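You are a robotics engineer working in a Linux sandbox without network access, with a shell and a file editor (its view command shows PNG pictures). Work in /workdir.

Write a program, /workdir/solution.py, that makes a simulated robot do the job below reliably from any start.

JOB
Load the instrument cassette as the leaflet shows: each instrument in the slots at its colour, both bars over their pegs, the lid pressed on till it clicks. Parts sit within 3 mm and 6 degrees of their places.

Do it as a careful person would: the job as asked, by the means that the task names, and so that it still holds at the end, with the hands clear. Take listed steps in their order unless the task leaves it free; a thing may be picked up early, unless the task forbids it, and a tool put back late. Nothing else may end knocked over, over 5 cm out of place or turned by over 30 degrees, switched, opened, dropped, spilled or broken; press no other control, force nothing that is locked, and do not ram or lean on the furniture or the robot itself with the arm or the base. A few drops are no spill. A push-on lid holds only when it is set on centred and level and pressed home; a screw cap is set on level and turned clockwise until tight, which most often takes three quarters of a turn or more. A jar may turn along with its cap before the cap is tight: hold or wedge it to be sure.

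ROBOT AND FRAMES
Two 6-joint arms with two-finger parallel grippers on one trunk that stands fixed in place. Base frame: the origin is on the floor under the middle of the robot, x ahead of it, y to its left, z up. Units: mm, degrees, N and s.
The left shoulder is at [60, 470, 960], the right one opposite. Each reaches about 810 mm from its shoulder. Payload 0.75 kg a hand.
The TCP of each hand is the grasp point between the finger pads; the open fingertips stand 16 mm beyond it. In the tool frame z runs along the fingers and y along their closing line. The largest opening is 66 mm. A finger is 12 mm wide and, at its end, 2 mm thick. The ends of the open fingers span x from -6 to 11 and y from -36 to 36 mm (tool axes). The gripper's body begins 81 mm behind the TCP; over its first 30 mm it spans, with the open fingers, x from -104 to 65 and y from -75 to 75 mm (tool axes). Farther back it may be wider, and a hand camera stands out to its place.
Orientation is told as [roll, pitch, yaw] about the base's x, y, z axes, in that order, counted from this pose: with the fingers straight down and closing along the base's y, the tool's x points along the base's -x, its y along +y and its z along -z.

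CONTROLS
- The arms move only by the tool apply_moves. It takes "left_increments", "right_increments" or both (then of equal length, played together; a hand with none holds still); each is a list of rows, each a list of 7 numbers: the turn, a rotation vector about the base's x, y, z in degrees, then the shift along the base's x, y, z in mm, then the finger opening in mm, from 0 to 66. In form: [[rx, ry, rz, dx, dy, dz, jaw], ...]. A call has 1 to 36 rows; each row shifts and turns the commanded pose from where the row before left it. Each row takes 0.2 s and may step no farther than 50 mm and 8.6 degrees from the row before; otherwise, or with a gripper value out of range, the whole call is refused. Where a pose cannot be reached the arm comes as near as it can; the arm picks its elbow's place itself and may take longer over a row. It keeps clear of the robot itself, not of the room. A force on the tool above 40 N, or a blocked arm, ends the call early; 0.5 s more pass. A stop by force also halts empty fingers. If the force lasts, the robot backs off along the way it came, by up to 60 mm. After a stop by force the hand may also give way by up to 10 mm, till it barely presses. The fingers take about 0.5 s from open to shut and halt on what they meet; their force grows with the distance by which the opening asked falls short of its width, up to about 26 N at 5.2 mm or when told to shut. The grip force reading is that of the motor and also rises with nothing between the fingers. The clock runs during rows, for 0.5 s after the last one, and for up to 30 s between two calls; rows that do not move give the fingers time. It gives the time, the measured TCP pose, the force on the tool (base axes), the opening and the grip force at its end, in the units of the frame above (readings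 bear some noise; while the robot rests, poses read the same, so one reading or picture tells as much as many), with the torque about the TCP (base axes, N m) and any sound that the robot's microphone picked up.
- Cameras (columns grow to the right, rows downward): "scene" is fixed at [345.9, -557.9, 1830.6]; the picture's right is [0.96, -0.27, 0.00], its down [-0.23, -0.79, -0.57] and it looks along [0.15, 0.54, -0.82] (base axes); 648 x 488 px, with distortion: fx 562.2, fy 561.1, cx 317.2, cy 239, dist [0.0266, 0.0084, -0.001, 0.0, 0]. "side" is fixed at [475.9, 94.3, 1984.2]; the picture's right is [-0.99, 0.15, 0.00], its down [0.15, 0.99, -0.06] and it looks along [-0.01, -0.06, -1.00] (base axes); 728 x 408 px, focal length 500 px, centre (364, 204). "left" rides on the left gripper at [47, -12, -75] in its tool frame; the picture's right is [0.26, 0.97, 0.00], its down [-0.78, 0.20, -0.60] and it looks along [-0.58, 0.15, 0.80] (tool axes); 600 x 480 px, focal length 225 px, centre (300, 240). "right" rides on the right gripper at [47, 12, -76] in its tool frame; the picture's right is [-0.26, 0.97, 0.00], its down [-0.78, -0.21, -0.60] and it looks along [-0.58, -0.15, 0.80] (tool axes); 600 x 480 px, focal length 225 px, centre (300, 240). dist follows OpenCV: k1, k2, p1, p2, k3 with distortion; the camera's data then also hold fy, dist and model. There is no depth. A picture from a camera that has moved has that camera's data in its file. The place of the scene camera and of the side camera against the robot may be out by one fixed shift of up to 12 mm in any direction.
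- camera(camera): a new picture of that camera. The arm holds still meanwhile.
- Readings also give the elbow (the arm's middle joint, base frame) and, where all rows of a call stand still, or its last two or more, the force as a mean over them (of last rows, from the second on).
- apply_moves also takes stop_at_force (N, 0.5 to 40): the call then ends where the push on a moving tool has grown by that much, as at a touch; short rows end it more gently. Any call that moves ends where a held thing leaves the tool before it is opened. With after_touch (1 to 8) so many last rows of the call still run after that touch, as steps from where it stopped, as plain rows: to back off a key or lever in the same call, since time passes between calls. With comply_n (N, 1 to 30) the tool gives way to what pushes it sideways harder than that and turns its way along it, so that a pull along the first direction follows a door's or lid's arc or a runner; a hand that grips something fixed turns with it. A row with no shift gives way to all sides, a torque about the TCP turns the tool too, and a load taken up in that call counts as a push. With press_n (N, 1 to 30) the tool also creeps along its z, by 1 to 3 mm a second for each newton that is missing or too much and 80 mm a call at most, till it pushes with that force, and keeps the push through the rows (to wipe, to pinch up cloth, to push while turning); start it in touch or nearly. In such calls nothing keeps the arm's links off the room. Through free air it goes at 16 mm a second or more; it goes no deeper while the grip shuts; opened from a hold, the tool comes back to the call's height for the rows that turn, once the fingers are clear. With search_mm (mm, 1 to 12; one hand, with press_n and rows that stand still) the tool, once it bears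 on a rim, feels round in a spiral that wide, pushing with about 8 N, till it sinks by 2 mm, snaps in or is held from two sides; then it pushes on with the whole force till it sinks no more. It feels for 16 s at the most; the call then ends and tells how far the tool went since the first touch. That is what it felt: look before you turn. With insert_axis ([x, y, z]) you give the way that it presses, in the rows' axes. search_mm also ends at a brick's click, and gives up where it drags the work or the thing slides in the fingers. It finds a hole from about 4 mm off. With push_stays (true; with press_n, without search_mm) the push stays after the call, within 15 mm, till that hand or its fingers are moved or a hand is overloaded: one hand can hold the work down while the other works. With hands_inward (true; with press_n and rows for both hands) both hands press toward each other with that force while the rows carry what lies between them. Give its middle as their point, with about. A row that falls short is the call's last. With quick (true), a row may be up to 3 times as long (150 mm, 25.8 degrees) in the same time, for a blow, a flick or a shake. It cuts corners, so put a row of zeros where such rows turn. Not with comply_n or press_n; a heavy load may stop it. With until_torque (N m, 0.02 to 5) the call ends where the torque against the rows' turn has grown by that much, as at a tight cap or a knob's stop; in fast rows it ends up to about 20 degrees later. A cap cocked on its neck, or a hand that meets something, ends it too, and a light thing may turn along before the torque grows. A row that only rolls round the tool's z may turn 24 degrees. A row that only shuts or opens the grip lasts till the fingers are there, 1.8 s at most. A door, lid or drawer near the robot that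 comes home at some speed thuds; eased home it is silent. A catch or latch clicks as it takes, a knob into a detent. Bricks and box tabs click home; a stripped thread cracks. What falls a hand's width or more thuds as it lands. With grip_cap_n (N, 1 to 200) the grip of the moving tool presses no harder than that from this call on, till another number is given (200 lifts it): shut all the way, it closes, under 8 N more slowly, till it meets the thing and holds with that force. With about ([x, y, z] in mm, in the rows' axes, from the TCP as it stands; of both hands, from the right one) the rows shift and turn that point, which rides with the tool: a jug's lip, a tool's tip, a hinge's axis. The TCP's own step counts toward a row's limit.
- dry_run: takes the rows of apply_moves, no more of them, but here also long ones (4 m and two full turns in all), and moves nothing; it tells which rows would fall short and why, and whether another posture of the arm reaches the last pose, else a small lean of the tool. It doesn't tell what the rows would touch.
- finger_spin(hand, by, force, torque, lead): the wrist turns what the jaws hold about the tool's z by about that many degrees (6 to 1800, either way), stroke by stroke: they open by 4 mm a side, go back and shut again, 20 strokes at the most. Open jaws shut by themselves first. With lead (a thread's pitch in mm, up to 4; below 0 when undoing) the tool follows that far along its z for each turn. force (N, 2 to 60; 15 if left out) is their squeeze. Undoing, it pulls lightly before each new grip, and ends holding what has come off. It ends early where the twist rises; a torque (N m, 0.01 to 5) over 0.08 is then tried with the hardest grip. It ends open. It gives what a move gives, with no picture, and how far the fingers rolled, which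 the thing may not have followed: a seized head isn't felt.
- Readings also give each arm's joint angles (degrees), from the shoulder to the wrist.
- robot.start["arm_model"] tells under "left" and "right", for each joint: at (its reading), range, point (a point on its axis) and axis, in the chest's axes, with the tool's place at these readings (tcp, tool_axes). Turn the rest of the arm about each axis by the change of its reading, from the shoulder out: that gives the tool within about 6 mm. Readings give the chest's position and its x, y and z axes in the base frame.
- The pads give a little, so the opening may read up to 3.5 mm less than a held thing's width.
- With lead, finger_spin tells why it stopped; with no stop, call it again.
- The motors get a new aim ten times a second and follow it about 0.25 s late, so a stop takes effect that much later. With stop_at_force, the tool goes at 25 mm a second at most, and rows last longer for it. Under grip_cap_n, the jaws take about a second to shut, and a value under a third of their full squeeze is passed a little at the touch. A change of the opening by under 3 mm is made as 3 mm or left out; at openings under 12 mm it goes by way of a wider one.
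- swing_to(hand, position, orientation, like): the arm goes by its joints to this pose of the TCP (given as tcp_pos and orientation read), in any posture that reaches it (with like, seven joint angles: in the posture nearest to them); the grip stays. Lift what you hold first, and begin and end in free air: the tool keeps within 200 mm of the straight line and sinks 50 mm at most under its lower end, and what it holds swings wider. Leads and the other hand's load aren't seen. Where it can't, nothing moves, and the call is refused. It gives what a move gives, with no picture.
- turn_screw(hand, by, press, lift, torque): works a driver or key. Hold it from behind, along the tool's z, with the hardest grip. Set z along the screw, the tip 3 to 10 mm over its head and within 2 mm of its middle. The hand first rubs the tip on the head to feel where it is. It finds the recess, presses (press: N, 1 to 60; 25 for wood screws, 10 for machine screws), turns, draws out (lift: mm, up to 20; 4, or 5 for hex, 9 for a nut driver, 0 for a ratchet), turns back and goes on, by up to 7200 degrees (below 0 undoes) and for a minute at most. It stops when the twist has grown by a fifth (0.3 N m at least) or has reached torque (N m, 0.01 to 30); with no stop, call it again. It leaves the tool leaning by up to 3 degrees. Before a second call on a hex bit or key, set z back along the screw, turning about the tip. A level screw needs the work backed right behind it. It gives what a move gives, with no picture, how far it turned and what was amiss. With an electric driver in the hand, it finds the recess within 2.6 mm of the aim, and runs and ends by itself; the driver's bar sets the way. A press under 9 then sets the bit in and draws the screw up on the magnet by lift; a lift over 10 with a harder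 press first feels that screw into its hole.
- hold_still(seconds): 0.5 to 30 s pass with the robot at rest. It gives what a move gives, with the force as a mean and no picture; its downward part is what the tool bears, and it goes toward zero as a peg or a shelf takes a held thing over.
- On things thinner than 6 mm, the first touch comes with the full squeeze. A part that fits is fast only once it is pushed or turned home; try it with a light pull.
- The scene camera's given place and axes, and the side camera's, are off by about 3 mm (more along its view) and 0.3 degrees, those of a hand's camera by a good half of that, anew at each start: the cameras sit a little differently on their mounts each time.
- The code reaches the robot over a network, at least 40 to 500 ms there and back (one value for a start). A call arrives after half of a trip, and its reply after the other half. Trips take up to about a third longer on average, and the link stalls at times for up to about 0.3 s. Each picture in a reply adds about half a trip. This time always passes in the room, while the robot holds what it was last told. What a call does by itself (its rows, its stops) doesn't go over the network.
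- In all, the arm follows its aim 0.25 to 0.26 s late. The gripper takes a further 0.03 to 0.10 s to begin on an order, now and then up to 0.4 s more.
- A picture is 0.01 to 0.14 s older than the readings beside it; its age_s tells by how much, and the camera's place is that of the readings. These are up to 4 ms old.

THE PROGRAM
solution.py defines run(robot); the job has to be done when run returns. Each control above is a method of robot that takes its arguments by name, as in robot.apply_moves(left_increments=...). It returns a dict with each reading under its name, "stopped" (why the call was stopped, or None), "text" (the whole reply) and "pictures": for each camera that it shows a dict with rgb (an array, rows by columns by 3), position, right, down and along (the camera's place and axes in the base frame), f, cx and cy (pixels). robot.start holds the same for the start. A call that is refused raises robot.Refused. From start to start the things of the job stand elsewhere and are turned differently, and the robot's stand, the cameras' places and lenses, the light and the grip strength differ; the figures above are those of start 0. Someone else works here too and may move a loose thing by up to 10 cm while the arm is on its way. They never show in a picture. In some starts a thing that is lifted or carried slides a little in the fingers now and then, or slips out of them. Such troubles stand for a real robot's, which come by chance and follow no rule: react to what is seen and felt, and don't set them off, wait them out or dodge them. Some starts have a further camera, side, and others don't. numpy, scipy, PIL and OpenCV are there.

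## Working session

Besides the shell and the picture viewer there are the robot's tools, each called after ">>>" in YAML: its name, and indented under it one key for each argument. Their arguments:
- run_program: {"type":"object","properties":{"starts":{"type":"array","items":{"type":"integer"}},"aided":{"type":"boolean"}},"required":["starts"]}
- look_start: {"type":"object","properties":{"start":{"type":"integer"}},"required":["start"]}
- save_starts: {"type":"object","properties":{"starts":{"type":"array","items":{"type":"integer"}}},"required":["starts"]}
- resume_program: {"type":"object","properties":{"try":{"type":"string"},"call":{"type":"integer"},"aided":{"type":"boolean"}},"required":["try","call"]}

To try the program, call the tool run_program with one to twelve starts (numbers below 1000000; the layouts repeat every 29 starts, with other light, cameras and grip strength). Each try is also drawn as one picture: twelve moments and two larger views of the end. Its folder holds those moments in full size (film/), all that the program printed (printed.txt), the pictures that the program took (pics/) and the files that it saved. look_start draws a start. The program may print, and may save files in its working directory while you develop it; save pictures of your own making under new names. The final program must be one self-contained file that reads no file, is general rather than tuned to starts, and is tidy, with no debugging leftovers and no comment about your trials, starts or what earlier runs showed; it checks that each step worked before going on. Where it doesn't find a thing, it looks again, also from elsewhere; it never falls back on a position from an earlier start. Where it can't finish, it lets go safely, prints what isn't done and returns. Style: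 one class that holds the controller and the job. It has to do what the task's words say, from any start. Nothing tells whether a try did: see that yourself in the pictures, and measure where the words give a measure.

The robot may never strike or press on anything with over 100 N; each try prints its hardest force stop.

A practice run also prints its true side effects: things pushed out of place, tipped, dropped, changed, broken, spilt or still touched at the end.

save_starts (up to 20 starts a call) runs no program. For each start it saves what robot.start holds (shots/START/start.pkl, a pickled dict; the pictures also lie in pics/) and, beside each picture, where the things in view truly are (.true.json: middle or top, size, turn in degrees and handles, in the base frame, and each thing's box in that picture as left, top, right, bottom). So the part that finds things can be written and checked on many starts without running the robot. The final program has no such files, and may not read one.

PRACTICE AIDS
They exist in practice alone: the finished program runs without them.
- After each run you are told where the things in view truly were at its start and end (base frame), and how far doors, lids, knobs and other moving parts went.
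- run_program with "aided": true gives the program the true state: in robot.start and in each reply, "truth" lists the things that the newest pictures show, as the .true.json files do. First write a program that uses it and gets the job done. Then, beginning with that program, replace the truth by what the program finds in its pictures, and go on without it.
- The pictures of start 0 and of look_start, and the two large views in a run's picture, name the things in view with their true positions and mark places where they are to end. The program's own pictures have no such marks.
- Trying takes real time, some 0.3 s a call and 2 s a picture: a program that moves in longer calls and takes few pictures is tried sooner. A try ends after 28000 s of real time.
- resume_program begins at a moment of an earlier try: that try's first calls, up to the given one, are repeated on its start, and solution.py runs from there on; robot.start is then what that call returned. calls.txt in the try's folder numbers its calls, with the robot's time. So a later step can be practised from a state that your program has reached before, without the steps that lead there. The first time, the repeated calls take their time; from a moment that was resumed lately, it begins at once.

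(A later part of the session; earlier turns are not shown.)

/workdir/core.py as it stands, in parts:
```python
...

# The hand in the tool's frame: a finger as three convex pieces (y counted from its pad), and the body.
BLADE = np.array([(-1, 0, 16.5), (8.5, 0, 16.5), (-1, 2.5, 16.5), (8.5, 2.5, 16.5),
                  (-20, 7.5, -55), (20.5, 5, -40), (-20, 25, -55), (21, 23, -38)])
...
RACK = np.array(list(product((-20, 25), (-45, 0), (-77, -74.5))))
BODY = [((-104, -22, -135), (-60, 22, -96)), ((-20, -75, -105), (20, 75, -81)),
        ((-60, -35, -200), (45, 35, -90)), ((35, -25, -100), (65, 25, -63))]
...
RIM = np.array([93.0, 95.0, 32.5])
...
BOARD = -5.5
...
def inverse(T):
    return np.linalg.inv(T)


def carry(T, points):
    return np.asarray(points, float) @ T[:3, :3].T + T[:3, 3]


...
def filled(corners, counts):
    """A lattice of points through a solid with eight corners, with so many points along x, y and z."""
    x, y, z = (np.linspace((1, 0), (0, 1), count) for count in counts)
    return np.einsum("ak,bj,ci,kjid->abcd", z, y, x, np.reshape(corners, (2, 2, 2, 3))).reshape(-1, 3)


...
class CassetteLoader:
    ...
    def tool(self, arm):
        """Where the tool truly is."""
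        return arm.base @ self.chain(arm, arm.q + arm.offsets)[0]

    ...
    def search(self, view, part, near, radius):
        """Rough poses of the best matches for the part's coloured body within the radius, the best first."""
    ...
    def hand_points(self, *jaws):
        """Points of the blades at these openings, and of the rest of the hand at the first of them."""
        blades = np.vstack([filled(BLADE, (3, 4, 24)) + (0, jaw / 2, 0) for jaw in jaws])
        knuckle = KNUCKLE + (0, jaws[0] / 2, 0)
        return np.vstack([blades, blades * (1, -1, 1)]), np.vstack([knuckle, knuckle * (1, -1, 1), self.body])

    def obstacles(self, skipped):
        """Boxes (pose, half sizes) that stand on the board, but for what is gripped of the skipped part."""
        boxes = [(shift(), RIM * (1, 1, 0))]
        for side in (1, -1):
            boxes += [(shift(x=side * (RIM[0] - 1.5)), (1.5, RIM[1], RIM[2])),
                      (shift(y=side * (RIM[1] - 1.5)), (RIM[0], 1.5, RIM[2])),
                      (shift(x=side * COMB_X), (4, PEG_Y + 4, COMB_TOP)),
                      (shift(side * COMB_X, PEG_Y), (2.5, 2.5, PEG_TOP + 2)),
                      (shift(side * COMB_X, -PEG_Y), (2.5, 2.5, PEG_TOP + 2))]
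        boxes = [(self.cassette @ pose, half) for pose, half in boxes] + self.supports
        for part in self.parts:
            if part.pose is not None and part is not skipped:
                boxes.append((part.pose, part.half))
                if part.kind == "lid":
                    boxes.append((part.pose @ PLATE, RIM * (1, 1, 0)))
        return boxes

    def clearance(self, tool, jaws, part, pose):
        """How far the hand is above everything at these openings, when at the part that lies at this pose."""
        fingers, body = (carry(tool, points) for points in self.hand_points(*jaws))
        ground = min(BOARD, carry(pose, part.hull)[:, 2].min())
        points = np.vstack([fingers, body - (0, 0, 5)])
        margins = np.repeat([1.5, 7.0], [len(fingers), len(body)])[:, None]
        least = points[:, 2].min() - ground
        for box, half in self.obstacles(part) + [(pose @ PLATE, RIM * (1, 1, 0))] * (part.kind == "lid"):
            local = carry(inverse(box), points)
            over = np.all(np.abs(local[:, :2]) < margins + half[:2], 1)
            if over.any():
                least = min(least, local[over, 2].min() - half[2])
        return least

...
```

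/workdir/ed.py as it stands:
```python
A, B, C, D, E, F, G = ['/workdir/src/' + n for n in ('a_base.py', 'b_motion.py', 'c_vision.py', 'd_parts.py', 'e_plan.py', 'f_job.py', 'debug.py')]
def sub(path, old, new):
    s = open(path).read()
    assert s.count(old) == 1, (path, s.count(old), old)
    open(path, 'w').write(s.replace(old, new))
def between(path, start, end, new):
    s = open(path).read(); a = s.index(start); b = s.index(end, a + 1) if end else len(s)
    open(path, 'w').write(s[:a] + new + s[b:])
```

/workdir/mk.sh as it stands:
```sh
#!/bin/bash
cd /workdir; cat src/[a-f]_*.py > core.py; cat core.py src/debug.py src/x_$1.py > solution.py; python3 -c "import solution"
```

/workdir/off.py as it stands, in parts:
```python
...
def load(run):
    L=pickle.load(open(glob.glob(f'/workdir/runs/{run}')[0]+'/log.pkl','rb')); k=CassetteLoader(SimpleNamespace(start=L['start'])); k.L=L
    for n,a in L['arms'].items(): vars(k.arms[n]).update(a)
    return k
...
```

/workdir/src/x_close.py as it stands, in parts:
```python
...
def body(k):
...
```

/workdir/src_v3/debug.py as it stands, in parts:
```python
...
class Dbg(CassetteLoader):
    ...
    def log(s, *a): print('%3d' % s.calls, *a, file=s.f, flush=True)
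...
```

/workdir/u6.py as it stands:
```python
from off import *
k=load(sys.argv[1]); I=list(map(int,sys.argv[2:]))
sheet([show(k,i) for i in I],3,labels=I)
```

```bash
cd /workdir && sed -n '/PLAN second/,$p' runs/032_start206/log.txt | cut -c1-220 | head -90
```

```text
266 PLAN second bar left z [ 0.66  0.27 -0.7 ] y [ 0.27 -0.96 -0.1 ] off -66.0 jaw 29.3 goal [-34.    0.   23.5   0.    0.  -90. ] 0.9
271     floor v17 l (28, 32, 79, 28, 28) [ 0.47 -0.18 -0.51 -0.08 -0.01  0.04] mount [ 0.5   0.37 -1.73]
271    spot v17 second bar [145.3  -7.2   7.1  -0.    0.  -90. ] ((320, 317, 340, 0.23, 1), array([-1.15, -1.  ]))
273     floor v18 l (19, 28, 38, 15, 15) [-0.83 -0.41 -0.76 -0.35 -0.34  0.17] mount [-0.58  0.14 -1.41]
273    spot v18 second bar [145.4  -7.1   7.6   0.    0.  -90.1] ((310, 300, 332, 0.26, 1), array([ 1.01, -0.54]))
274    settle True 0 [0.7 0.2 1.6 0.6 0.2 1.4] -> [0.7 0.2 1.6 0.6 0.2 1.4] F [-0.2, 0.7, 1.7]
276    lower -0.4 2 [ 1.7  1.4 -0.3  1.5  1.4 -0.5] F [0.8, 0.8, 2.8]
278    settle False 2 [ 1.7  1.4 -0.3  1.5  1.4 -0.5] -> [ 0.7  1.4 -0.   0.6  1.4 -0.8] F [4.9, 0.2, 0.8]
278    lower -0.4 0 [ 0.7  1.4 -0.   0.6  1.4 -0.8] F [4.9, 0.2, 0.8]
278    settle True 0 [ 0.7  1.4 -0.   0.6  1.4 -0.8] -> [ 0.7  1.4 -0.   0.6  1.4 -0.8] F [4.9, 0.2, 0.8]
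279    jaw 0 12.9 32.6
283     floor v19 l (46, 67, 102, 27, 27) [ 0.05 -0.22  0.41 -0.2   0.08 -0.05] mount [ 0.08  0.23 -1.53]
283    hand v19 True change [ 0.6   1.04 -0.   -0.    0.    0.77] at [-33.2  -3.6  54.5   0.1  -0.1 -89.2] w 12.9 ((186, 177, 186, -0.85, 0), array([-0.04,  1.48, -0.  , -1.96,  0.58]))
286     floor v20 l (50, 69, 101, 31, 31) [ 0.01 -0.16  0.18 -0.06  0.03 -0.04] mount [ 0.13  0.29 -1.56]
286    hand v20 True change [-0.11 -0.09 -0.   -0.    0.   -0.01] at [-33.2  -0.2  38.3   1.7   0.4 -90.1] w 12.9 ((186, 170, 187, -0.84, 0), array([-0.69,  0.36, -0.  , -2.01,  0.62]))
289    settle True 3 [ 0.2 -0.1  1.4  0.5 -0.1  1.7] -> [ 0.1  0.3 -0.   0.   0.3 -0.2] F [1.0, -0.7, 0.8]
291    lower 5.4 2 [ 1.6  0.1  6.8 -0.4  0.   4.1] F [-1.9, 1.8, 9.1]
293     floor v21 l (44, 71, 101, 27, 27) [-0.    0.16 -0.27 -0.08  0.04  0.02] mount [ 0.15  0.25 -1.27]
293    hand v21 True change [ 0.21  0.33 -0.   -0.    0.    0.21] at [-33.8   0.1  38.3   1.2   0.6 -89.7] w 12.9 ((185, 167, 187, -0.88, 0), array([-0.39,  0.78, -0.  , -2.36,  0.64]))
296    settle True 3 [ 0.1  0.2  1.8 -0.6  0.2  1.3] -> [ 0.3  0.1  0.3 -0.   0.1  0.2] F [-2.1, 0.3, -0.3]
298    lower 5.3 2 [ 0.7 -0.6  6.3  1.  -0.6  4.2] F [-6.7, 5.4, 8.9]
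300     floor v22 l (50, 66, 102, 32, 32) [-0.07 -0.13 -0.1  -0.04 -0.04 -0.05] mount [ 0.16  0.26 -1.36]
300    hand v22 True change [ 0.12  0.1  -0.   -0.    0.    0.12] at [-32.9  -0.2  36.3   1.9   0.3 -90. ] w 12.9 ((183, 166, 186, -0.85, 0), array([-0.62,  0.55, -0.  , -2.  ,  0.45]))
301    settle True 1 [ 0.7 -0.1 -0.6  0.7 -0.1 -0.3] -> [ 0.1 -0.1 -0.3 -0.4 -0.1  0.1] F [4.0, -2.5, -0.7]
303    lower 5.1 2 [ 0.8 -0.5  6.  -0.4 -0.5  4.3] F [-2.5, 2.1, 9.9]
305     floor v23 l (52, 67, 102, 32, 32) [-0.13  0.01  0.05 -0.07  0.01 -0.  ] mount [ 0.15  0.22 -1.35]
305    hand v23 True change [-0.18  0.34 -0.   -0.    0.    0.29] at [-33.    0.   38.2   1.7   0.5 -89.9] w 12.9 ((184, 168, 185, -0.9, 0), array([-0.72,  0.79, -0.  , -1.99,  0.41]))
310    settle True 5 [0.8 1.7 1.5 0.4 1.7 1.4] -> [ 0.4 -0.3 -1.9  0.1 -0.3 -2.5] F [-2.1, 1.6, 2.0]
312    lower 7.8 2 [ 1.3 -1.9  9.4  2.6 -1.9  6.3] F [-4.2, 4.5, 12.2]
314     floor v24 l (32, 70, 99, 25, 25) [-0.2   0.08 -0.18 -0.05  0.05 -0.06] mount [ 0.18  0.2  -1.25]
314    hand v24 True change [ 0.14 -1.19 -0.   -0.    0.   -1.02] at [-37.6   1.9  34.9   1.3  -0.1 -91.4] w 12.9 ((187, 163, 187, -0.68, 0), array([-0.23, -0.75, -0.  , -2.13, -0.56]))
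315    settle True 1 [-5.9  0.5 -2.6 -2.1  0.5 -1. ] -> [-0.2 -0.2 -0.4  0.1 -0.2 -0.7] F [4.1, -1.6, -1.6]
317    lower 5.8 2 [ 1.5 -1.8  7.4  0.6 -1.9  4.3] F [-2.0, 1.7, 10.7]
319     floor v25 l (51, 70, 106, 31, 31) [ 0.03 -0.05  0.05 -0.05 -0.02  0.01] mount [ 0.12  0.25 -1.35]
319    hand v25 True change [-0.05 -0.28 -0.   -0.    0.   -0.28] at [-33.5   2.   37.1   1.6   0.4 -90.1] w 12.9 ((186, 173, 186, -0.53, 0), array([-0.48,  0.15, -0.  , -1.59, -0.46]))
321    settle True 2 [-0.   2.1  0.2  0.2  2.1  0.5] -> [ 0.4 -0.   1.4  0.5 -0.  -0. ] F [-2.3, 0.5, -0.2]
323    lower 6.2 2 [ 0.5 -0.7  8.2  0.8 -0.7  4.3] F [-6.4, 6.9, 13.2]
325     floor v26 l (49, 64, 102, 31, 31) [-0.22 -0.02 -0.09 -0.04  0.05 -0.06] mount [ 0.11  0.24 -1.24]
325    hand v26 True change [ 0.01 -0.02  0.   -0.    0.   -0.08] at [-31.6  -2.7  39.7   1.8   0.7 -90. ] w 12.9 ((185, 180, 186, -0.59, 0), array([-0.37,  0.4 , -0.  , -1.56, -0.56]))
329    settle True 4 [2.  0.4 3.3 2.1 0.4 2.7] -> [-0.3 -0.3  0.   0.1 -0.3 -0.1] F [-2.8, 2.6, -0.2]
331    lower 7.9 2 [ 2.3 -1.2  9.4  2.5 -1.2  6.3] F [-4.7, 7.2, 13.2]
333     floor v27 l (34, 67, 104, 26, 26) [ 0.23 -0.09 -0.15 -0.02 -0.   -0.  ] mount [ 0.19  0.31 -1.33]
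333    hand v27 True change [ 0.01 -0.26  0.   -0.    0.   -0.1 ] at [-36.8   1.4  36.8   1.6   0.5 -90.4] w 12.9 ((187, 165, 186, -0.57, 0), array([-0.47,  0.17, -0.  , -1.34, -0.32]))
342    settle True 9 [-3.8 -1.4  0.1 -2.7 -1.4  0.1] -> [ 0.5  0.1 -1.1  0.2  0.1 -0.7] F [-1.7, 0.8, 0.7]
345    lower 6.2 3 [-0.1 -3.6  8.   1.  -3.6  4.4] F [-8.0, 4.6, 13.7]
347     floor v28 l (50, 68, 105, 31, 31) [ 0.06 -0.1   0.09 -0.08  0.04  0.02] mount [ 0.2   0.31 -1.38]
347    hand v28 True change [ 0.07  0.09 -0.   -0.    0.    0.08] at [-32.8   2.1  37.    1.4   0.7 -89.7] w 12.9 ((185, 174, 186, -0.47, 0), array([-0.35,  0.52, -0.  , -1.26, -0.73]))
349    settle True 2 [ 1.2  2.3  0.5  0.3  2.2 -0.1] -> [-0.2  0.4  0.6 -0.2  0.4 -1.2] F [-0.8, -0.6, -0.5]
351    lower 6.2 2 [ 1.8 -0.8  8.3  0.5 -0.8  4.2] F [-4.7, 5.8, 12.4]
352    jaw 19.9 19.7 0.0
359     floor v29 l (33, 84, 129, 37, 37) [ 0.01 -0.24  0.54 -0.11  0.05  0.  ] mount [ 0.04  0.34 -1.56]
359    spot v29 second bar [-33.7  -0.5  25.4   0.    0.  -89.8] ((328, 254, 340, -1.59, 1), array([ 4.14, -0.56]))
359 ok sec 0.5 1.9 c266 p13
361     floor v30 l (47, 85, 138, 38, 38) [ 0.18 -0.09  0.25 -0.1   0.01  0.02] mount [-0.06  0.35 -1.38]
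361    spot v30 first bar [ 33.7  -0.5  23.1   0.   -0.  -90.1] ((340, 295, 340, -0.28, 1), array([0.61, 0.67]))
361    spot v30 second bar [-33.8  -0.5  23.7   0.    0.  -89.9] ((340, 300, 340, -0.37, 1), array([ 2.9 , -0.06]))
363     floor v31 l (56, 98, 132, 34, 34) [-0.36 -0.12  0.15 -0.02  0.06  0.01] mount [ 0.01  0.24 -1.34]
363    spot v31 first bar [ 33.7  -0.5  23.    0.   -0.  -90. ] ((340, 258, 340, -0.27, 1), array([1.47, 0.39]))
365     floor v32 l (38, 56, 95, 38, 38) [ 0.1  -0.24  0.08 -0.02  0.06 -0.  ] mount [-0.05  0.32 -1.26]
365    spot v32 second bar [-34.1  -2.1  23.4   0.   -1.6 -89.2] ((319, 206, 340, -0.44, 1), array([3.34, 3.87]))
365 PLAN lid right z [-0.71  0.   -0.71] y [ 0.  1. -0.] off 0.0 jaw 27.0 goal [  0.   0.  44.   0.   0. -90.] 0.1
371     floor v33 r None None mount [-1.8  -0.57  0.79]
371    spot v33 lid [  19.9 -220.9   13.3    0.1   -0.1  -90. ] (23, 132, 147, 10, 10)
373     floor v34 r None None mount [-1.8  -0.57  0.79]
373    spot v34 lid [  19.9 -220.9   13.4    0.1   -0.1  -90. ] (27, 134, 148, 10, 10)
374    settle True 0 [ 0.6  0.7 -2.3  0.7  0.7 -2.3] -> [ 0.6  0.7 -2.3  0.7  0.7 -2.3] F [0.9, 0.6, 1.2]
375    lower -2.8 1 [-2.1  0.9 -2.8 -2.2  0.9 -2.9] F [-2.2, -1.6, 1.3]
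377    settle True 2 [-2.1  0.9 -2.8 -2.2  0.9 -2.9] -> [-0.8  1.2 -2.8 -0.7  1.2 -3. ] F [0.0, 0.2, 7.6]
377    lower -2.9 0 [-0.8  1.2 -2.8 -0.7  1.2 -3. ] F [0.0, 0.2, 7.6]
377    settle True 0 [-0.8  1.2 -2.8 -0.7  1.2 -3. ] -> [-0.8  1.2 -2.8 -0.7  1.2 -3. ] F [0.0, 0.2, 7.6]
378    jaw 0 15.6 33.0
382    hand v35 True change [ 0.34 -1.   -6.32 -0.12  0.97  0.02] at [ -1.8  -1.2  61.7  -0.4  -0.9 -90.2] w 15.6 (25, 130, 150, 9, 9)
385    hand v36 True change [ 0.01  0.   -0.    0.01 -0.   -0.  ] at [  0.7   0.8  61.5   0.7  -1.3 -90.1] w 15.6 (24, 131, 150, 8, 8)
386    settle True 1 [0.6 0.9 0.8 0.9 0.9 1.7] -> [ 0.1 -0.3  0.2  0.3 -0.3 -0.3] F [5.5, 4.3, -2.2]
387    lower 0.9 1 [-0.7 -0.3  1.2 -0.5 -0.3  0.6] F [-2.6, -1.9, -1.6]
388     push [3.1, 2.1, 10.0] [-0.02, -0.09, -0.02] [ -0.7  -0.2  45.3  -0.3  -0.1 -90. ] None
389     push [0.4, 0.5, 13.4] [0.1, -0.15, -0.09] [ -0.7  -0.4  45.3  -0.3  -0.1 -90. ] None
390     push [0.3, 1.2, 15.3] [0.2, -0.24, -0.08] [ -0.7  -0.6  45.3  -0.4  -0.1 -90.1] None
391     push [7.5, 8.6, 20.7] [0.06, -0.05, 0.11] [ -0.7  -0.7  45.1  -0.4  -0.1 -90.1] None
392     push [0.5, 1.2, 21.7] [0.41, -0.16, -0.06] [ -0.8  -0.8  45.2  -0.4  -0.1 -90.1] None
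393    text ['heard: snap']
393     push [3.2, 3.2, 25.0] [0.29, -0.34, -0.08] [ -0.4  -2.8  38.3  -0.4   0.9 -89.9] snap
394     push [6.4, 6.5, 28.4] [0.32, -0.34, -0.08] [ -0.4  -2.8  38.3  -0.4   0.9 -89.9] None
395     push [-3.6, -3.5, -1.3] [-0.06, -0.18, 0.02] [ -0.5  -2.5  38.3  -0.5   0.8 -90. ] None
396    jaw 22.6 22.4 0.2
400    spot v37 lid [ -0.4  -0.4  43.9   0.    0.  -90.1] (23, 204, 226, 10, 10)
400 ok lid 0.6 -0.1 c365 p5
402    jaw 66 66.0 0.1
```

```bash
cd /workdir && cat > u19.py <<'E'
from off import *
k=load(sys.argv[1]); i=int(sys.argv[2]); calls=list(map(int,sys.argv[3:]))
d=k.L['V'][i]; k.cassette=d['cassette']
for p in k.parts: p.pose=d['parts'][p.name]
part=[p for p in k.parts if p.name==d['load']][0]; arm=k.arms[d['name']]
arm.q=d['q']; corr=d['tools'][arm.name]@inverse(k.tool(arm))
for m in k.L['M']:
    if m[0]+1 in calls:
        arm.q=m[8]; T=corr@k.tool(arm); print(m[0]+1,'q',arm.q,'tool',(inverse(k.cassette)@T)[:3].round(2).tolist())
        f,b=k.hand_points(d['width'])
        for nm,P in (('finger',f),('body',b)):
            W=carry(T,P)
            print('  ',nm,'lowest',carry(inverse(k.cassette),W[W[:,2].argmin()]),P[W[:,2].argmin()])
            for box,half in k.obstacles(part):
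                L=carry(inverse(box),W); dd=np.linalg.norm(np.column_stack([(np.abs(L[:,:2])-half[:2]).clip(0),(L[:,2]-half[2]).clip(0)]),axis=1)
                if dd.min()<(7 if nm=='finger' else 25): print('     ',round(dd.min(),1),P[dd.argmin()],(inverse(k.cassette)@box)[:3,3],half)
E
python3 u19.py 032_start206 20 291; python3 u6.py 032_start206 18 20 28; ls runs/032_start206/film
```

```text
291 q [23.69 23.72 90.79 52.99 61.87 82.4 ] tool [[0.0, -1.0, -0.0, -34.28], [-0.69, 0.0, -0.72, 77.51], [0.72, 0.0, -0.69, 34.43]]
   finger lowest [-25.36  66.29  22.27] [-1.   -8.95 16.5 ]
      3.8 [ -8.43 -17.75 -11.48] [ 0.  93.5  0. ] (np.float64(93.0), 1.5, np.float64(32.5))
      5.7 [-1.   -6.45 16.5 ] [-34.   0.   0.] (4, 83.0, 17.0)
      5.0 [-3.48 -7.43  7.17] [-34.  79.   0.] (2.5, 2.5, 29.5)
      4.6 [-1.   -8.95 16.5 ] [-1.07 62.71 12.19] [55.   5.5  5.5]
   body lowest [-12.14 218.76  25.82] [-104.  -22.  -96.]
00_0s.png
01_30s.png
02_64s.png
03_108s.png
04_137s.png
05_171s.png
06_215s.png
07_270s.png
08_336s.png
09_465s.png
10_574s.png
11_712s.png
```

View /workdir/v/a.png

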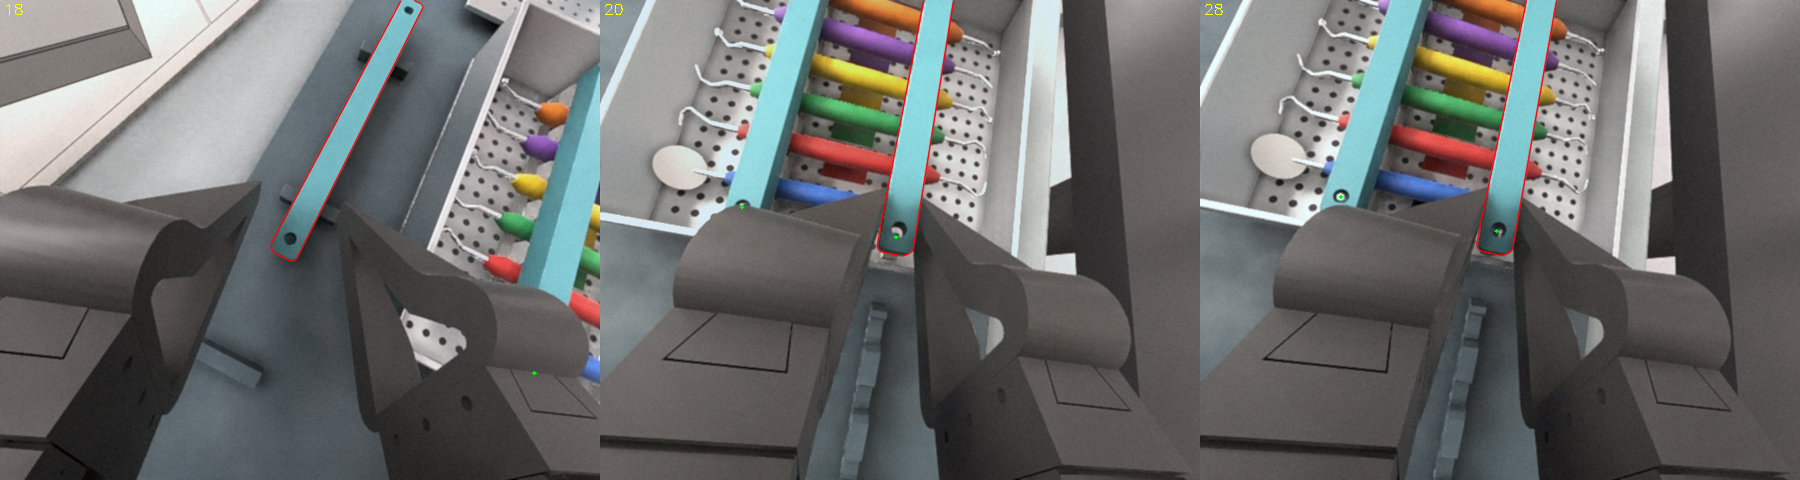

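```bash
cd /workdir && cat > s9.py <<'E'
import re,glob,sys
for f in sorted(sum((glob.glob('runs/%s*/log.txt'%g) for g in sys.argv[1:]),[])):
    out=[];on=False
    for l in open(f):
        m=re.search(r'PLAN (\w+) (\w+) (\w+) z \[(.*?)\] y \[(.*?)\] off ([-\d.]+).*goal \[(.*?)\]',l)
        if 'PLAN' in l:
            on=False; bar=bool(m) and m[2]=='bar'
            if bar: out.append('\n   %s z(%s) off %s g%s:'%(m[1][:3],m[4],m[6],m[7].split()[0]))
        elif ' hand v' in l: on=bar
        elif on and ' lower ' in l: out.append(l.split()[2])
    s=' '.join(out).split('\n')
    for t in s:
        if t.strip() and not t.rstrip().endswith(':'): print(f[5:17],t)
E
python3 s9.py 029 030 031 | awk '{n=split($0,a,":"); m=split(a[2],b," "); if (m>1 || $0 ~ /off -(66|78|50)/) print}'
```

```text
029_start148    sec z( 0.68  0.26 -0.69) off -66.0 g-34.: 4.9 6.0 0.1
029_start152    sec z( 0.69  0.17 -0.7 ) off -25.0 g-34.: 6.2 6.0 2.5 
029_start152    sec z( 0.5   0.   -0.87) off 20.0 g-34.: 7.4 7.7 3.4
029_start158    sec z(-0.71  0.16 -0.69) off 38.0 g-34.: 3.8 5.0 3.8 
029_start162    sec z( 0.61  0.35 -0.71) off -66.0 g-34.: 0.1
029_start166    fir z( 0.5   0.   -0.87) off 20.0 g34.: 6.1 -0.9 
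029_start167    sec z( 0.64  0.17 -0.75) off -25.0 g-34.: 7.0 6.5 -2.6
029_start171    fir z( 0.63  0.26 -0.74) off 20.0 g34.: 3.3 6.3 7.8 7.8 1.8 
029_start172    sec z( 0.59  0.08 -0.8 ) off 20.0 g-34.: 8.0 -0.7
030_start174    fir z( 0.59  0.   -0.81) off 20.0 g34.: 7.6 -0.6 
030_start174    sec z( 0.69  0.17 -0.7 ) off -50.0 g-34.: -2.1
030_start184    sec z( 0.63  0.26 -0.74) off -66.0 g-34.: 8.8 0.0
030_start188    sec z( 0.66  0.   -0.75) off 20.0 g-34.: 3.4 3.4 
030_start190    fir z( 0.66  0.17 -0.74) off 20.0 g34.: 6.5 0.5 
030_start190    sec z(-0.71  0.07 -0.7 ) off 25.0 g-34.: 5.5 5.0 0.7
030_start197    sec z( 0.58  0.43 -0.69) off -78.0 g42.4: -0.6 
030_start198    fir z( 0.68  0.26 -0.69) off 0.0 g34.: 7.1 5.9 5.5 -0.4 
031_start204    fir z( 0.5   0.   -0.87) off 20.0 g34.: 4.6 -0.1 
031_start213    sec z( 0.63  0.26 -0.74) off -66.0 g-34.: 7.7 5.8 0.9
031_start217    fir z( 0.5   0.   -0.87) off 20.0 g34.: 5.6 4.9 -2.2 
031_start222    sec z( 0.71  0.16 -0.69) off 20.0 g-34.: 7.7 12.1 1.9 
031_start226    fir z( 0.64  0.35 -0.69) off 0.0 g34.: 5.6 -1.1 
031_start226    sec z( 0.58  0.43 -0.69) off -78.0 g42.4: -0.0 
```

```bash
cd /workdir && cat > u20.py <<'E'
from off import *
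import re
for run in sys.argv[1:]:
    k=load(run); i=None
    for l in open('runs/%s/log.txt'%run):
        m=re.search(r' hand v(\d+)',l)
        if m: i=int(m[1])
        if 'PLAN' in l: i=None
        if ' lower ' in l and i is not None and k.L['V'][i]['load']=='second bar':
            c=int(l.split()[0]); d=k.L['V'][i]; k.cassette=d['cassette']; arm=k.arms[d['name']]
            arm.q=d['q']; corr=d['tools'][arm.name]@inverse(k.tool(arm))
            ms=[m for m in k.L['M'] if m[0]+1==c]
            if not ms: continue
            arm.q=ms[0][8]; T=inverse(k.cassette)@corr@k.tool(arm)
            P=filled(BLADE,(2,2,200))+(0,d['width']/2,0); P=np.vstack([P,P*(1,-1,1)]); W=carry(T,P)
            out=np.max(np.abs(W[:,:2])-RIM[:2]+1.5,1)
            dd=np.hypot((np.abs(out)-1.5).clip(0),(W[:,2]-RIM[2]).clip(0))
            print(run,c,'left',l.split()[2],'rim dist %.1f'%dd.min(),P[dd.argmin()],'tip z %.1f'%W[:,2].min(),l[l.index('F ['):].strip())
E
python3 u20.py 032_start206 029_start148 029_start162 030_start184 031_start213 029_start158 030_start188 030_start190 031_start222
```

```text
032_start206 291 left 5.4 rim dist 3.5 [ -8.07 -17.32 -10.09] tip z 22.3 F [-1.9, 1.8, 9.1]
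032_start206 298 left 5.3 rim dist 3.3 [ -8.07  17.32 -10.09] tip z 21.9 F [-6.7, 5.4, 8.9]
032_start206 303 left 5.1 rim dist 3.7 [ -8.07  17.32 -10.09] tip z 22.3 F [-2.5, 2.1, 9.9]
032_start206 312 left 7.8 rim dist 6.3 [ -8.45  17.77 -11.53] tip z 24.3 F [-4.2, 4.5, 12.2]
032_start206 317 left 5.8 rim dist 3.5 [ -8.07 -17.32 -10.09] tip z 22.3 F [-2.0, 1.7, 10.7]
032_start206 323 left 6.2 rim dist 3.6 [ -8.16  17.43 -10.45] tip z 22.4 F [-6.4, 6.9, 13.2]
032_start206 331 left 7.9 rim dist 7.1 [ -8.64  18.   -12.24] tip z 24.3 F [-4.7, 7.2, 13.2]
032_start206 345 left 6.2 rim dist 3.7 [ -8.16 -17.43 -10.45] tip z 22.5 F [-8.0, 4.6, 13.7]
032_start206 351 left 6.2 rim dist 3.6 [ -8.07 -17.32 -10.09] tip z 22.4 F [-4.7, 5.8, 12.4]
029_start148 306 left 4.9 rim dist 13.2 [-7.02 16.02 -6.14] tip z 31.5 F [-3.1, 3.8, 10.0]
029_start148 314 left 6.0 rim dist 13.5 [-7.4  16.48 -7.57] tip z 31.2 F [-3.5, 1.6, 7.8]
029_start148 329 left 0.1 rim dist 8.9 [-7.68 16.81 -8.65] tip z 26.3 F [-1.6, 0.6, -0.1]
029_start162 242 left 0.1 rim dist 5.2 [ -8.07 -17.37 -10.09] tip z 20.4 F [-1.3, 0.3, 0.8]
030_start184 258 left 8.8 rim dist 8.8 [ -8.26  17.49 -10.81] tip z 24.0 F [-6.8, 7.5, 17.3]
030_start184 273 left 0.0 rim dist 4.3 [ -8.64 -17.95 -12.24] tip z 18.2 F [-3.5, 2.3, 2.1]
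031_start213 263 left 7.7 rim dist 8.7 [ -8.16  17.43 -10.45] tip z 24.7 F [-6.6, 7.8, 12.4]
031_start213 268 left 5.8 rim dist 7.5 [-7.97 17.2  -9.73] tip z 23.6 F [-4.7, 6.1, 9.7]
031_start213 272 left 0.9 rim dist 3.6 [ -8.54 -17.88 -11.88] tip z 19.0 F [-2.2, 3.0, 4.6]
029_start158 276 left 3.8 rim dist 18.4 [-15.13 -25.63 -36.68] tip z 21.4 F [-5.2, -6.2, 6.1]
029_start158 291 left 5.0 rim dist 18.2 [-15.32 -25.86 -37.39] tip z 21.5 F [-7.0, -7.5, 10.9]
029_start158 300 left 3.8 rim dist 16.9 [-15.13 -25.63 -36.68] tip z 20.8 F [-3.5, -4.8, 5.1]
029_start158 327 left -1.1 rim dist 36.9 [-12.08  22.02 -25.18] tip z 16.5 F [-3.5, 3.2, -0.1]
030_start188 287 left 3.4 rim dist 38.5 [-13.98  24.33 -32.36] tip z 23.7 F [-1.9, 1.1, 5.6]
030_start188 292 left 3.4 rim dist 36.9 [-13.22  23.42 -29.49] tip z 23.8 F [-3.4, 2.8, 7.1]
030_start188 330 left 0.3 rim dist 36.9 [-11.6   21.5  -23.38] tip z 18.7 F [0.3, 0.5, 1.5]
030_start190 295 left 5.5 rim dist 30.6 [-18.09 -29.29 -47.81] tip z 26.7 F [-2.2, -2.7, 6.9]
030_start190 305 left 5.0 rim dist 30.9 [-17.52  28.56 -45.66] tip z 26.3 F [-2.8, -5.7, 6.5]
030_start190 308 left 0.7 rim dist 24.5 [-17.8  -28.9  -46.74] tip z 21.8 F [-0.9, 0.2, 2.0]
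031_start222 271 left 7.7 rim dist 33.7 [-17.8   29.   -46.74] tip z 21.1 F [-4.5, 6.3, 8.5]
031_start222 285 left 12.1 rim dist 35.8 [-15.23  25.85 -37.04] tip z 24.0 F [-4.4, 4.2, 17.8]
031_start222 302 left 1.9 rim dist 30.7 [-19.05  30.37 -51.41] tip z 14.6 F [-3.7, 10.8, 5.3]
031_start222 334 left -1.2 rim dist 37.0 [-11.5   21.44 -23.02] tip z 18.7 F [-1.7, 1.0, 0.2]
```

```bash
cd /workdir && cat t3.py; (timeout 280 python3 t3.py $(seq 0 14) | cut -c1-200 > /tmp/a0.txt &  timeout 280 python3 t3.py $(seq 15 28) | cut -c1-200 > /tmp/a1.txt; wait); python3 - <<'E'
from ed import *
sub(E,'''(1.5, RIM[1], RIM[2])),''','''(1.5, RIM[1], RIM[2] + 3)),''')
sub(E,'''(RIM[0], 1.5, RIM[2])),''','''(RIM[0], 1.5, RIM[2] + 3)),''')
E
./mk.sh job; cat /tmp/a0.txt /tmp/a1.txt
```

```text
import sys,os,json; os.chdir('/workdir/v'); sys.path.insert(0,'/workdir')
from solution import *
import solution,mock,glob
solution.print=lambda *a,**k:(Dbg.out.append('[%s]'%a[0]) if ':' in str(a[0]) or not isinstance(a[0],str) else None)
REST=dict(zip([c+' instrument' for c in 'green purple blue orange yellow red'.split()],[shift(0,126+31*j,11.5) for j in range(6)]))
REST.update({'first bar':shift(145,193,7.5)@turn(z=-90),'second bar':shift(145,-7,7.5)@turn(z=-90)})
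def spot(s,v,p,near,r,rises=0):
    if p.pose is None: p.pose=REST[p.name]
    return True
def set_jaw(s,a,o,rest=4,**k):
    mock.Mock.w=s.w; CassetteLoader.set_jaw(s,a,o,rest,**k)
pl=Dbg.plan
def plan(s,p):
    r=pl(s,p); s.w=r[1].width-1; g=r[1]; y=g.tool[:3,1]; z=g.tool[:3,2]
    s.out.append('%s:%s l%.0f r%.0f s%.0f o%.0f j%.0f%s'%(p.name[:3],r[0].name[0],np.degrees(np.arccos(-z[2])),np.degrees(np.arcsin(y[2])),wrapped(heading(y),90),carry(g.tool,PAD)[0]*np.sign(z[0] if abs(z[0])>abs(z[1]) else 1),g.jaw,'' if length((r[2]-p.home)[:2,3])<1 else ' STAGE%s'%p6(r[2])[[1,5]])); return r
for n in map(int,sys.argv[1:]):
    TT={t['name']:t for f in glob.glob(f'../shots/{n}/pics/000_*.true.json') for t in json.load(open(f))['things']}; T=TT.get('instrument cassette',dict(centre=[548,113],yaw=-89)); W=shift(*T['centre'][:2],913.5)@turn(z=T['yaw']+90)
    l=TT['cassette lid']; REST['lid']=inverse(W)@shift(*l['centre'][:2],913.5+14.5)@turn(z=l['yaw'])
    Dbg.find_tags=lambda s,v:(W,'orange purple yellow green red blue'.split()); Dbg.sight_floor=lambda s,a,v:a.sightings.append(0) or True; Dbg.dump=lambda s:print(n,' | '.join(x for x in s.out if 'l30 r0 s0 o0' not in x.replace('-0','0')))
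    Dbg.spot=spot; Dbg.misplacement=CassetteLoader.misplacement; Dbg.spot_in_hand=lambda *a:True; Dbg.set_jaw=set_jaw; Dbg.plan=plan; Dbg.out=[]; Dbg.checkpoint=lambda s:0; Dbg.press=lambda s,a:setattr(s,'clicked',True) or True; Dbg.say=Dbg.log; Dbg.new_view=lambda *a:SimpleNamespace(pose=0)
    try: run(mock.Mock(n))
    except Exception as e: traceback.print_exc(limit=-4)
0 [yellow instrument: a pose is out of the left arm's reach]
15 [yellow instrument: a pose is out of the left arm's reach]
```

```bash
cd /workdir && (timeout 550 python3 t3.py $(seq 0 14) | cut -c1-200 > /tmp/b0.txt &  timeout 550 python3 t3.py $(seq 15 28) | cut -c1-200 > /tmp/b1.txt; wait); cat /tmp/b0.txt /tmp/b1.txt
```

```text
0 ora:l l36 r6 s-0 o0 j24 | pur:l l36 r-0 s-0 o0 j23 | fir:l l41 r-0 s-0 o20 j26 | sec:l l46 r-13 s-0 o-38 j24 | lid:l l31 r-6 s-0 o0 j28
1 fir:l l30 r-0 s-0 o20 j26 | sec:l l45 r-0 s-0 o20 j26 | lid:r l41 r-0 s0 o-0 j27 STAGE[ -11.  -117.8]
2 fir:l l30 r-0 s-0 o20 j26 | sec:l l45 r-0 s8 o0 j20
3 fir:l l41 r-6 s8 o20 j28 | sec:l l43 r-13 s8 o-66 j29 | lid:r l45 r-0 s0 o-0 j27
4 fir:l l30 r-0 s-0 o20 j26 | sec:l l41 r-0 s-0 o20 j26 | lid:r l45 r-0 s0 o-0 j27 STAGE[ -10.2 -121.9]
5 fir:l l30 r-0 s-0 o20 j26 | sec:l l36 r-0 s-0 o20 j26 | lid:r l41 r-0 s0 o-0 j27 STAGE[ -10.4 -121.3]
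6 fir:l l30 r-0 s-0 o20 j26 | sec:l l36 r-0 s-0 o20 j26 | lid:r l36 r-0 s0 o-0 j27 STAGE[ -10.8 -119. ]
7 ora:l l32 r13 s-0 o0 j21 | pur:l l36 r-0 s-0 o0 j23 | fir:l l41 r-0 s-0 o20 j26 | sec:l l41 r-0 s8 o-66 j27 | lid:r l41 r-0 s0 o-0 j27
8 ora:l l31 r6 s-0 o0 j24 | fir:l l41 r-0 s-0 o20 j26 | sec:l l45 r-6 s-0 o20 j27 | lid:r l45 r6 s-8 o-0 j29 STAGE[ -21.6 -126.9]
9 fir:l l45 r-0 s-0 o20 j26 | sec:r l41 r6 s0 o-25 j27
10 ora:l l31 r6 s-0 o0 j24 | fir:l l41 r-6 s-0 o20 j27 | sec:l l43 r-13 s8 o-66 j29 | lid:r l36 r-0 s0 o-0 j27
11 fir:l l30 r-0 s-0 o20 j26 | sec:l l45 r-0 s8 o-25 j20 | lid:r l41 r-0 s0 o-0 j27 STAGE[ -39.8 -118.7]
12 fir:l l30 r-0 s-0 o20 j26 | sec:l l43 r-13 s-0 o-25 j24
13 fir:l l48 r-20 s8 o0 j30 | sec:r l45 r6 s0 o-66 j27 | lid:r l36 r-0 s0 o-0 j27
14 fir:l l30 r-0 s-0 o20 j26 | sec:l l45 r-0 s-0 o20 j26 | lid:r l45 r-0 s-0 o0 j27 STAGE[-10.6  30. ] | lid:l l31 r-6 s0 o-0 j28
15 fir:l l30 r-0 s-0 o20 j26 | sec:l l30 r-0 s-0 o20 j26 | lid:r l45 r-0 s0 o-0 j27
16 ora:l l41 r6 s-0 o12 j20 | pur:l l36 r-0 s-0 o0 j23 | fir:l l45 r-6 s8 o20 j28 | sec:r l43 r13 s0 o-25 j24
17 fir:l l43 r-13 s8 o20 j29 | sec:l l43 r-13 s16 o-66 j26 | lid:r l45 r-0 s0 o-0 j27
18 fir:l l30 r-0 s-0 o20 j26 | sec:l l45 r-0 s-0 o20 j26 | lid:r l41 r-0 s-0 o0 j27 STAGE[-10.6  60. ]
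19 fir:l l30 r-0 s-0 o20 j26 | sec:l l45 r-0 s8 o0 j20
20 ora:l l36 r6 s-0 o0 j24 | fir:l l41 r-6 s-0 o20 j27 | sec:r l43 r13 s0 o-25 j24
21 fir:l l30 r-0 s-0 o20 j26 | sec:l l43 r-13 s-0 o0 j24 | lid:r l36 r-0 s0 o-0 j27
22 fir:l l41 r-0 s-0 o20 j26 | sec:l l43 r-13 s-0 o-25 j24
23 ora:l l31 r6 s-0 o0 j24 | fir:l l45 r-6 s16 o20 j29
```

```bash
cd /workdir && python3 - <<'E'
from ed import *
sub(E,'''(1.5, RIM[1], RIM[2] + 3)),''','''(1.5, RIM[1], RIM[2])),''')
sub(E,'''(RIM[0], 1.5, RIM[2] + 3)),''','''(RIM[0], 1.5, RIM[2])),''')
sub(E,'''        fingers, body = (carry(tool, points) for points in self.hand_points(*jaws))
        ground = min(BOARD, carry(pose, part.hull)[:, 2].min())
        points = np.vstack([fingers, body - (0, 0, 5)])
''','''        fingers, body = self.hand_points(*jaws)
        ground = min(BOARD, carry(pose, part.hull)[:, 2].min())
        points = carry(tool, np.vstack([fingers, body]))
        points[:, 2] -= np.append(np.where(fingers[:, 2] < 0, 2.5, 0), np.full(len(body), 5))
''')
E
./mk.sh job; (timeout 570 python3 t3.py 0 2 3 7 8 9 10 11 12 13 16 17 | cut -c1-220 > /tmp/b0.txt &  timeout 570 python3 t3.py 19 20 21 22 24 25 26 27 28 23 | cut -c1-220 > /tmp/b1.txt; wait); cat /tmp/b0.txt /tmp/b1.txt
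```

```text
0 ora:l l41 r6 s-0 o12 j20 | pur:l l36 r-0 s-0 o0 j23 | fir:l l41 r-0 s-0 o20 j26 | sec:l l45 r-0 s8 o-66 j27 | lid:l l31 r-6 s-0 o0 j28
2 fir:l l30 r-0 s-0 o20 j26 | sec:l l45 r-0 s8 o0 j27
3 fir:l l41 r-6 s8 o20 j28 | sec:l l43 r-13 s8 o-66 j29 | lid:r l45 r-0 s0 o-0 j27
7 ora:l l32 r13 s-0 o0 j18 | pur:l l36 r-0 s-0 o0 j23 | fir:l l41 r-0 s-0 o20 j26 | sec:l l46 r-13 s-0 o-25 j24 | lid:r l41 r-0 s0 o-0 j27
8 ora:l l31 r6 s-0 o0 j24 | fir:l l41 r-0 s-0 o20 j26 | sec:l l45 r-6 s-0 o20 j27 | lid:r l45 r6 s-8 o-0 j29 STAGE[ -21.6 -126.9]
9 fir:l l45 r-0 s-0 o20 j26 | sec:r l41 r6 s0 o-25 j27
10 ora:l l31 r6 s-0 o0 j24 | fir:l l41 r-6 s-0 o20 j27 | sec:l l45 r-0 s16 o-66 j28 | lid:r l36 r-0 s0 o-0 j27
11 fir:l l30 r-0 s-0 o20 j26 | sec:l l45 r-0 s8 o-25 j27 | lid:r l41 r-0 s0 o-0 j27 STAGE[ -39.8 -118.7]
12 fir:l l30 r-0 s-0 o20 j26 | sec:l l41 r-6 s8 o-25 j28
13 fir:l l48 r-20 s8 o0 j30 | sec:r l45 r6 s0 o-66 j27 | lid:r l36 r-0 s0 o-0 j27
16 ora:l l41 r6 s-0 o12 j20 | pur:l l36 r-0 s-0 o0 j23 | fir:l l45 r-6 s8 o20 j28 | sec:r l41 r6 s-8 o-25 j28
17 fir:l l38 r-13 s8 o0 j29 | sec:l l43 r-13 s16 o-66 j26 | lid:r l45 r-0 s0 o-0 j27
19 fir:l l30 r-0 s-0 o20 j26 | sec:l l45 r-0 s8 o0 j27
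20 ora:l l36 r6 s-0 o12 j20 | fir:l l41 r-6 s-0 o20 j27 | sec:r l41 r6 s-8 o-25 j28
21 fir:l l30 r-0 s-0 o20 j26 | sec:l l41 r-6 s8 o0 j28 | lid:r l36 r-0 s0 o-0 j27
22 fir:l l41 r-0 s-0 o20 j26 | sec:l l41 r-6 s8 o-25 j28
24 ora:l l41 r6 s-0 o12 j20 | pur:l l36 r-0 s-0 o0 j23 | fir:l l46 r-13 s8 o0 j29 | sec:r l43 r13 s-16 o-66 j26 | lid:r l41 r-0 s0 o-0 j27
25 fir:l l41 r-0 s-0 o20 j26 | sec:l l45 r-0 s16 o-25 j24 | lid:r l36 r-0 s0 o-0 j27
26 fir:l l43 r-13 s8 o20 j29 | sec:r l46 r13 s0 o-25 j24 | lid:r l36 r-0 s0 o-0 j27
27 fir:l l41 r-0 s-0 o20 j26 | fir:l l41 r-0 s-0 o20 j26 | sec:l l45 r-0 s-0 o20 j26 | lid:r l36 r-0 s0 o-0 j27
28 fir:l l41 r-0 s-0 o20 j26 | sec:l l45 r-0 s8 o0 j27 | lid:r l45 r6 s-8 o-0 j29 STAGE[ -22.4 -125.3]
23 ora:l l31 r6 s-0 o0 j24 | fir:l l45 r-6 s16 o20 j29 | sec:l l45 r-6 s24 o-78 j30 STAGE[ 42.4 -45. ] | sec:l l30 r-0 s-0 o20 j26 | lid:r l45 r-0 s0 o-0 j27 STAGE[ -41.6 -145.9] | lid:l l32 r-13 s24 o0 j26
```

```bash
cd /workdir && python3 - <<'E'
from ed import *
sub(E,'''        fingers, body = self.hand_points(*jaws)
        ground = min(BOARD, carry(pose, part.hull)[:, 2].min())
        points = carry(tool, np.vstack([fingers, body]))
        points[:, 2] -= np.append(np.where(fingers[:, 2] < 0, 2.5, 0), np.full(len(body), 5))
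''','''        fingers, body = (carry(tool, points) for points in self.hand_points(*jaws))
        ground = min(BOARD, carry(pose, part.hull)[:, 2].min())
        points = np.vstack([fingers, body - (0, 0, 5)])
''')
sub(E,'''        blades = np.vstack([filled(BLADE, (3, 4, 24)) + (0, jaw / 2, 0) for jaw in jaws])
''','''        blade = np.vstack([filled(BLADE, (3, 4, 24)), SPINE])
        blades = np.vstack([blade + (0, jaw / 2, 0) for jaw in jaws])
''')
sub(A,'''BODY = [''','''SPINE = np.linspace((-9, 5, -2), (-16, 9, -30), 15)
BODY = [''')
sub(A,'''# The hand in the tool's frame: a finger as three convex pieces (y counted from its pad), and the body.''',
'''# The hand in the tool's frame: a finger as three convex pieces and its back edge (y counted from its
# pad), the body as boxes, and the middle of the pads.''')
E
./mk.sh job; (timeout 570 python3 t3.py 0 3 7 10 13 16 | cut -c1-220 > /tmp/b0.txt &  timeout 570 python3 t3.py 17 20 24 27 23 | cut -c1-220 > /tmp/b1.txt; wait); cat /tmp/b0.txt /tmp/b1.txt
```

```text
0 ora:l l41 r6 s-0 o12 j20 | pur:l l36 r-0 s-0 o0 j23 | fir:l l41 r-0 s-0 o20 j26 | sec:l l45 r-0 s16 o-25 j28 | lid:l l31 r-6 s-0 o0 j28
3 fir:l l41 r-6 s8 o20 j28 | sec:l l43 r-13 s8 o-66 j29 | lid:r l45 r-0 s0 o-0 j27
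7 ora:l l32 r13 s-0 o0 j21 | pur:l l36 r-0 s-0 o0 j23 | fir:l l41 r-0 s-0 o20 j26 | sec:l l46 r-13 s-0 o-25 j24 | lid:r l41 r-0 s0 o-0 j27
10 ora:l l31 r6 s-0 o0 j24 | fir:l l41 r-6 s-0 o20 j27 | sec:l l43 r-13 s8 o-66 j29 | lid:r l36 r-0 s0 o-0 j27
13 fir:l l48 r-20 s8 o0 j30 | sec:r l41 r6 s-8 o-66 j28 | lid:r l36 r-0 s0 o-0 j27
16 ora:l l41 r6 s-0 o12 j20 | pur:l l36 r-0 s-0 o0 j23 | fir:l l45 r-6 s8 o20 j28 | sec:r l41 r6 s-8 o-25 j28
17 fir:l l38 r-13 s8 o0 j29 | sec:l l43 r-13 s16 o-66 j26 | lid:r l45 r-0 s0 o-0 j27
20 ora:l l36 r6 s-0 o12 j24 | fir:l l41 r-6 s-0 o20 j27 | sec:r l41 r6 s-8 o-25 j28
24 ora:l l41 r6 s-0 o12 j20 | pur:l l36 r-0 s-0 o0 j23 | fir:l l46 r-13 s8 o0 j29 | sec:r l43 r13 s-16 o-66 j26 | lid:r l41 r-0 s0 o-0 j27
27 fir:l l41 r-0 s-0 o20 j26 | fir:l l41 r-0 s-0 o20 j26 | sec:l l45 r-0 s-0 o20 j26 | lid:r l36 r-0 s0 o-0 j27
23 ora:l l31 r6 s-0 o0 j24 | fir:l l45 r-6 s16 o20 j29 | sec:l l45 r-6 s24 o-78 j30 STAGE[ 42.4 -45. ] | sec:l l30 r-0 s-0 o20 j26 | lid:r l45 r-0 s0 o-0 j27 STAGE[ -41.6 -145.9] | lid:l l32 r-13 s24 o0 j26
```

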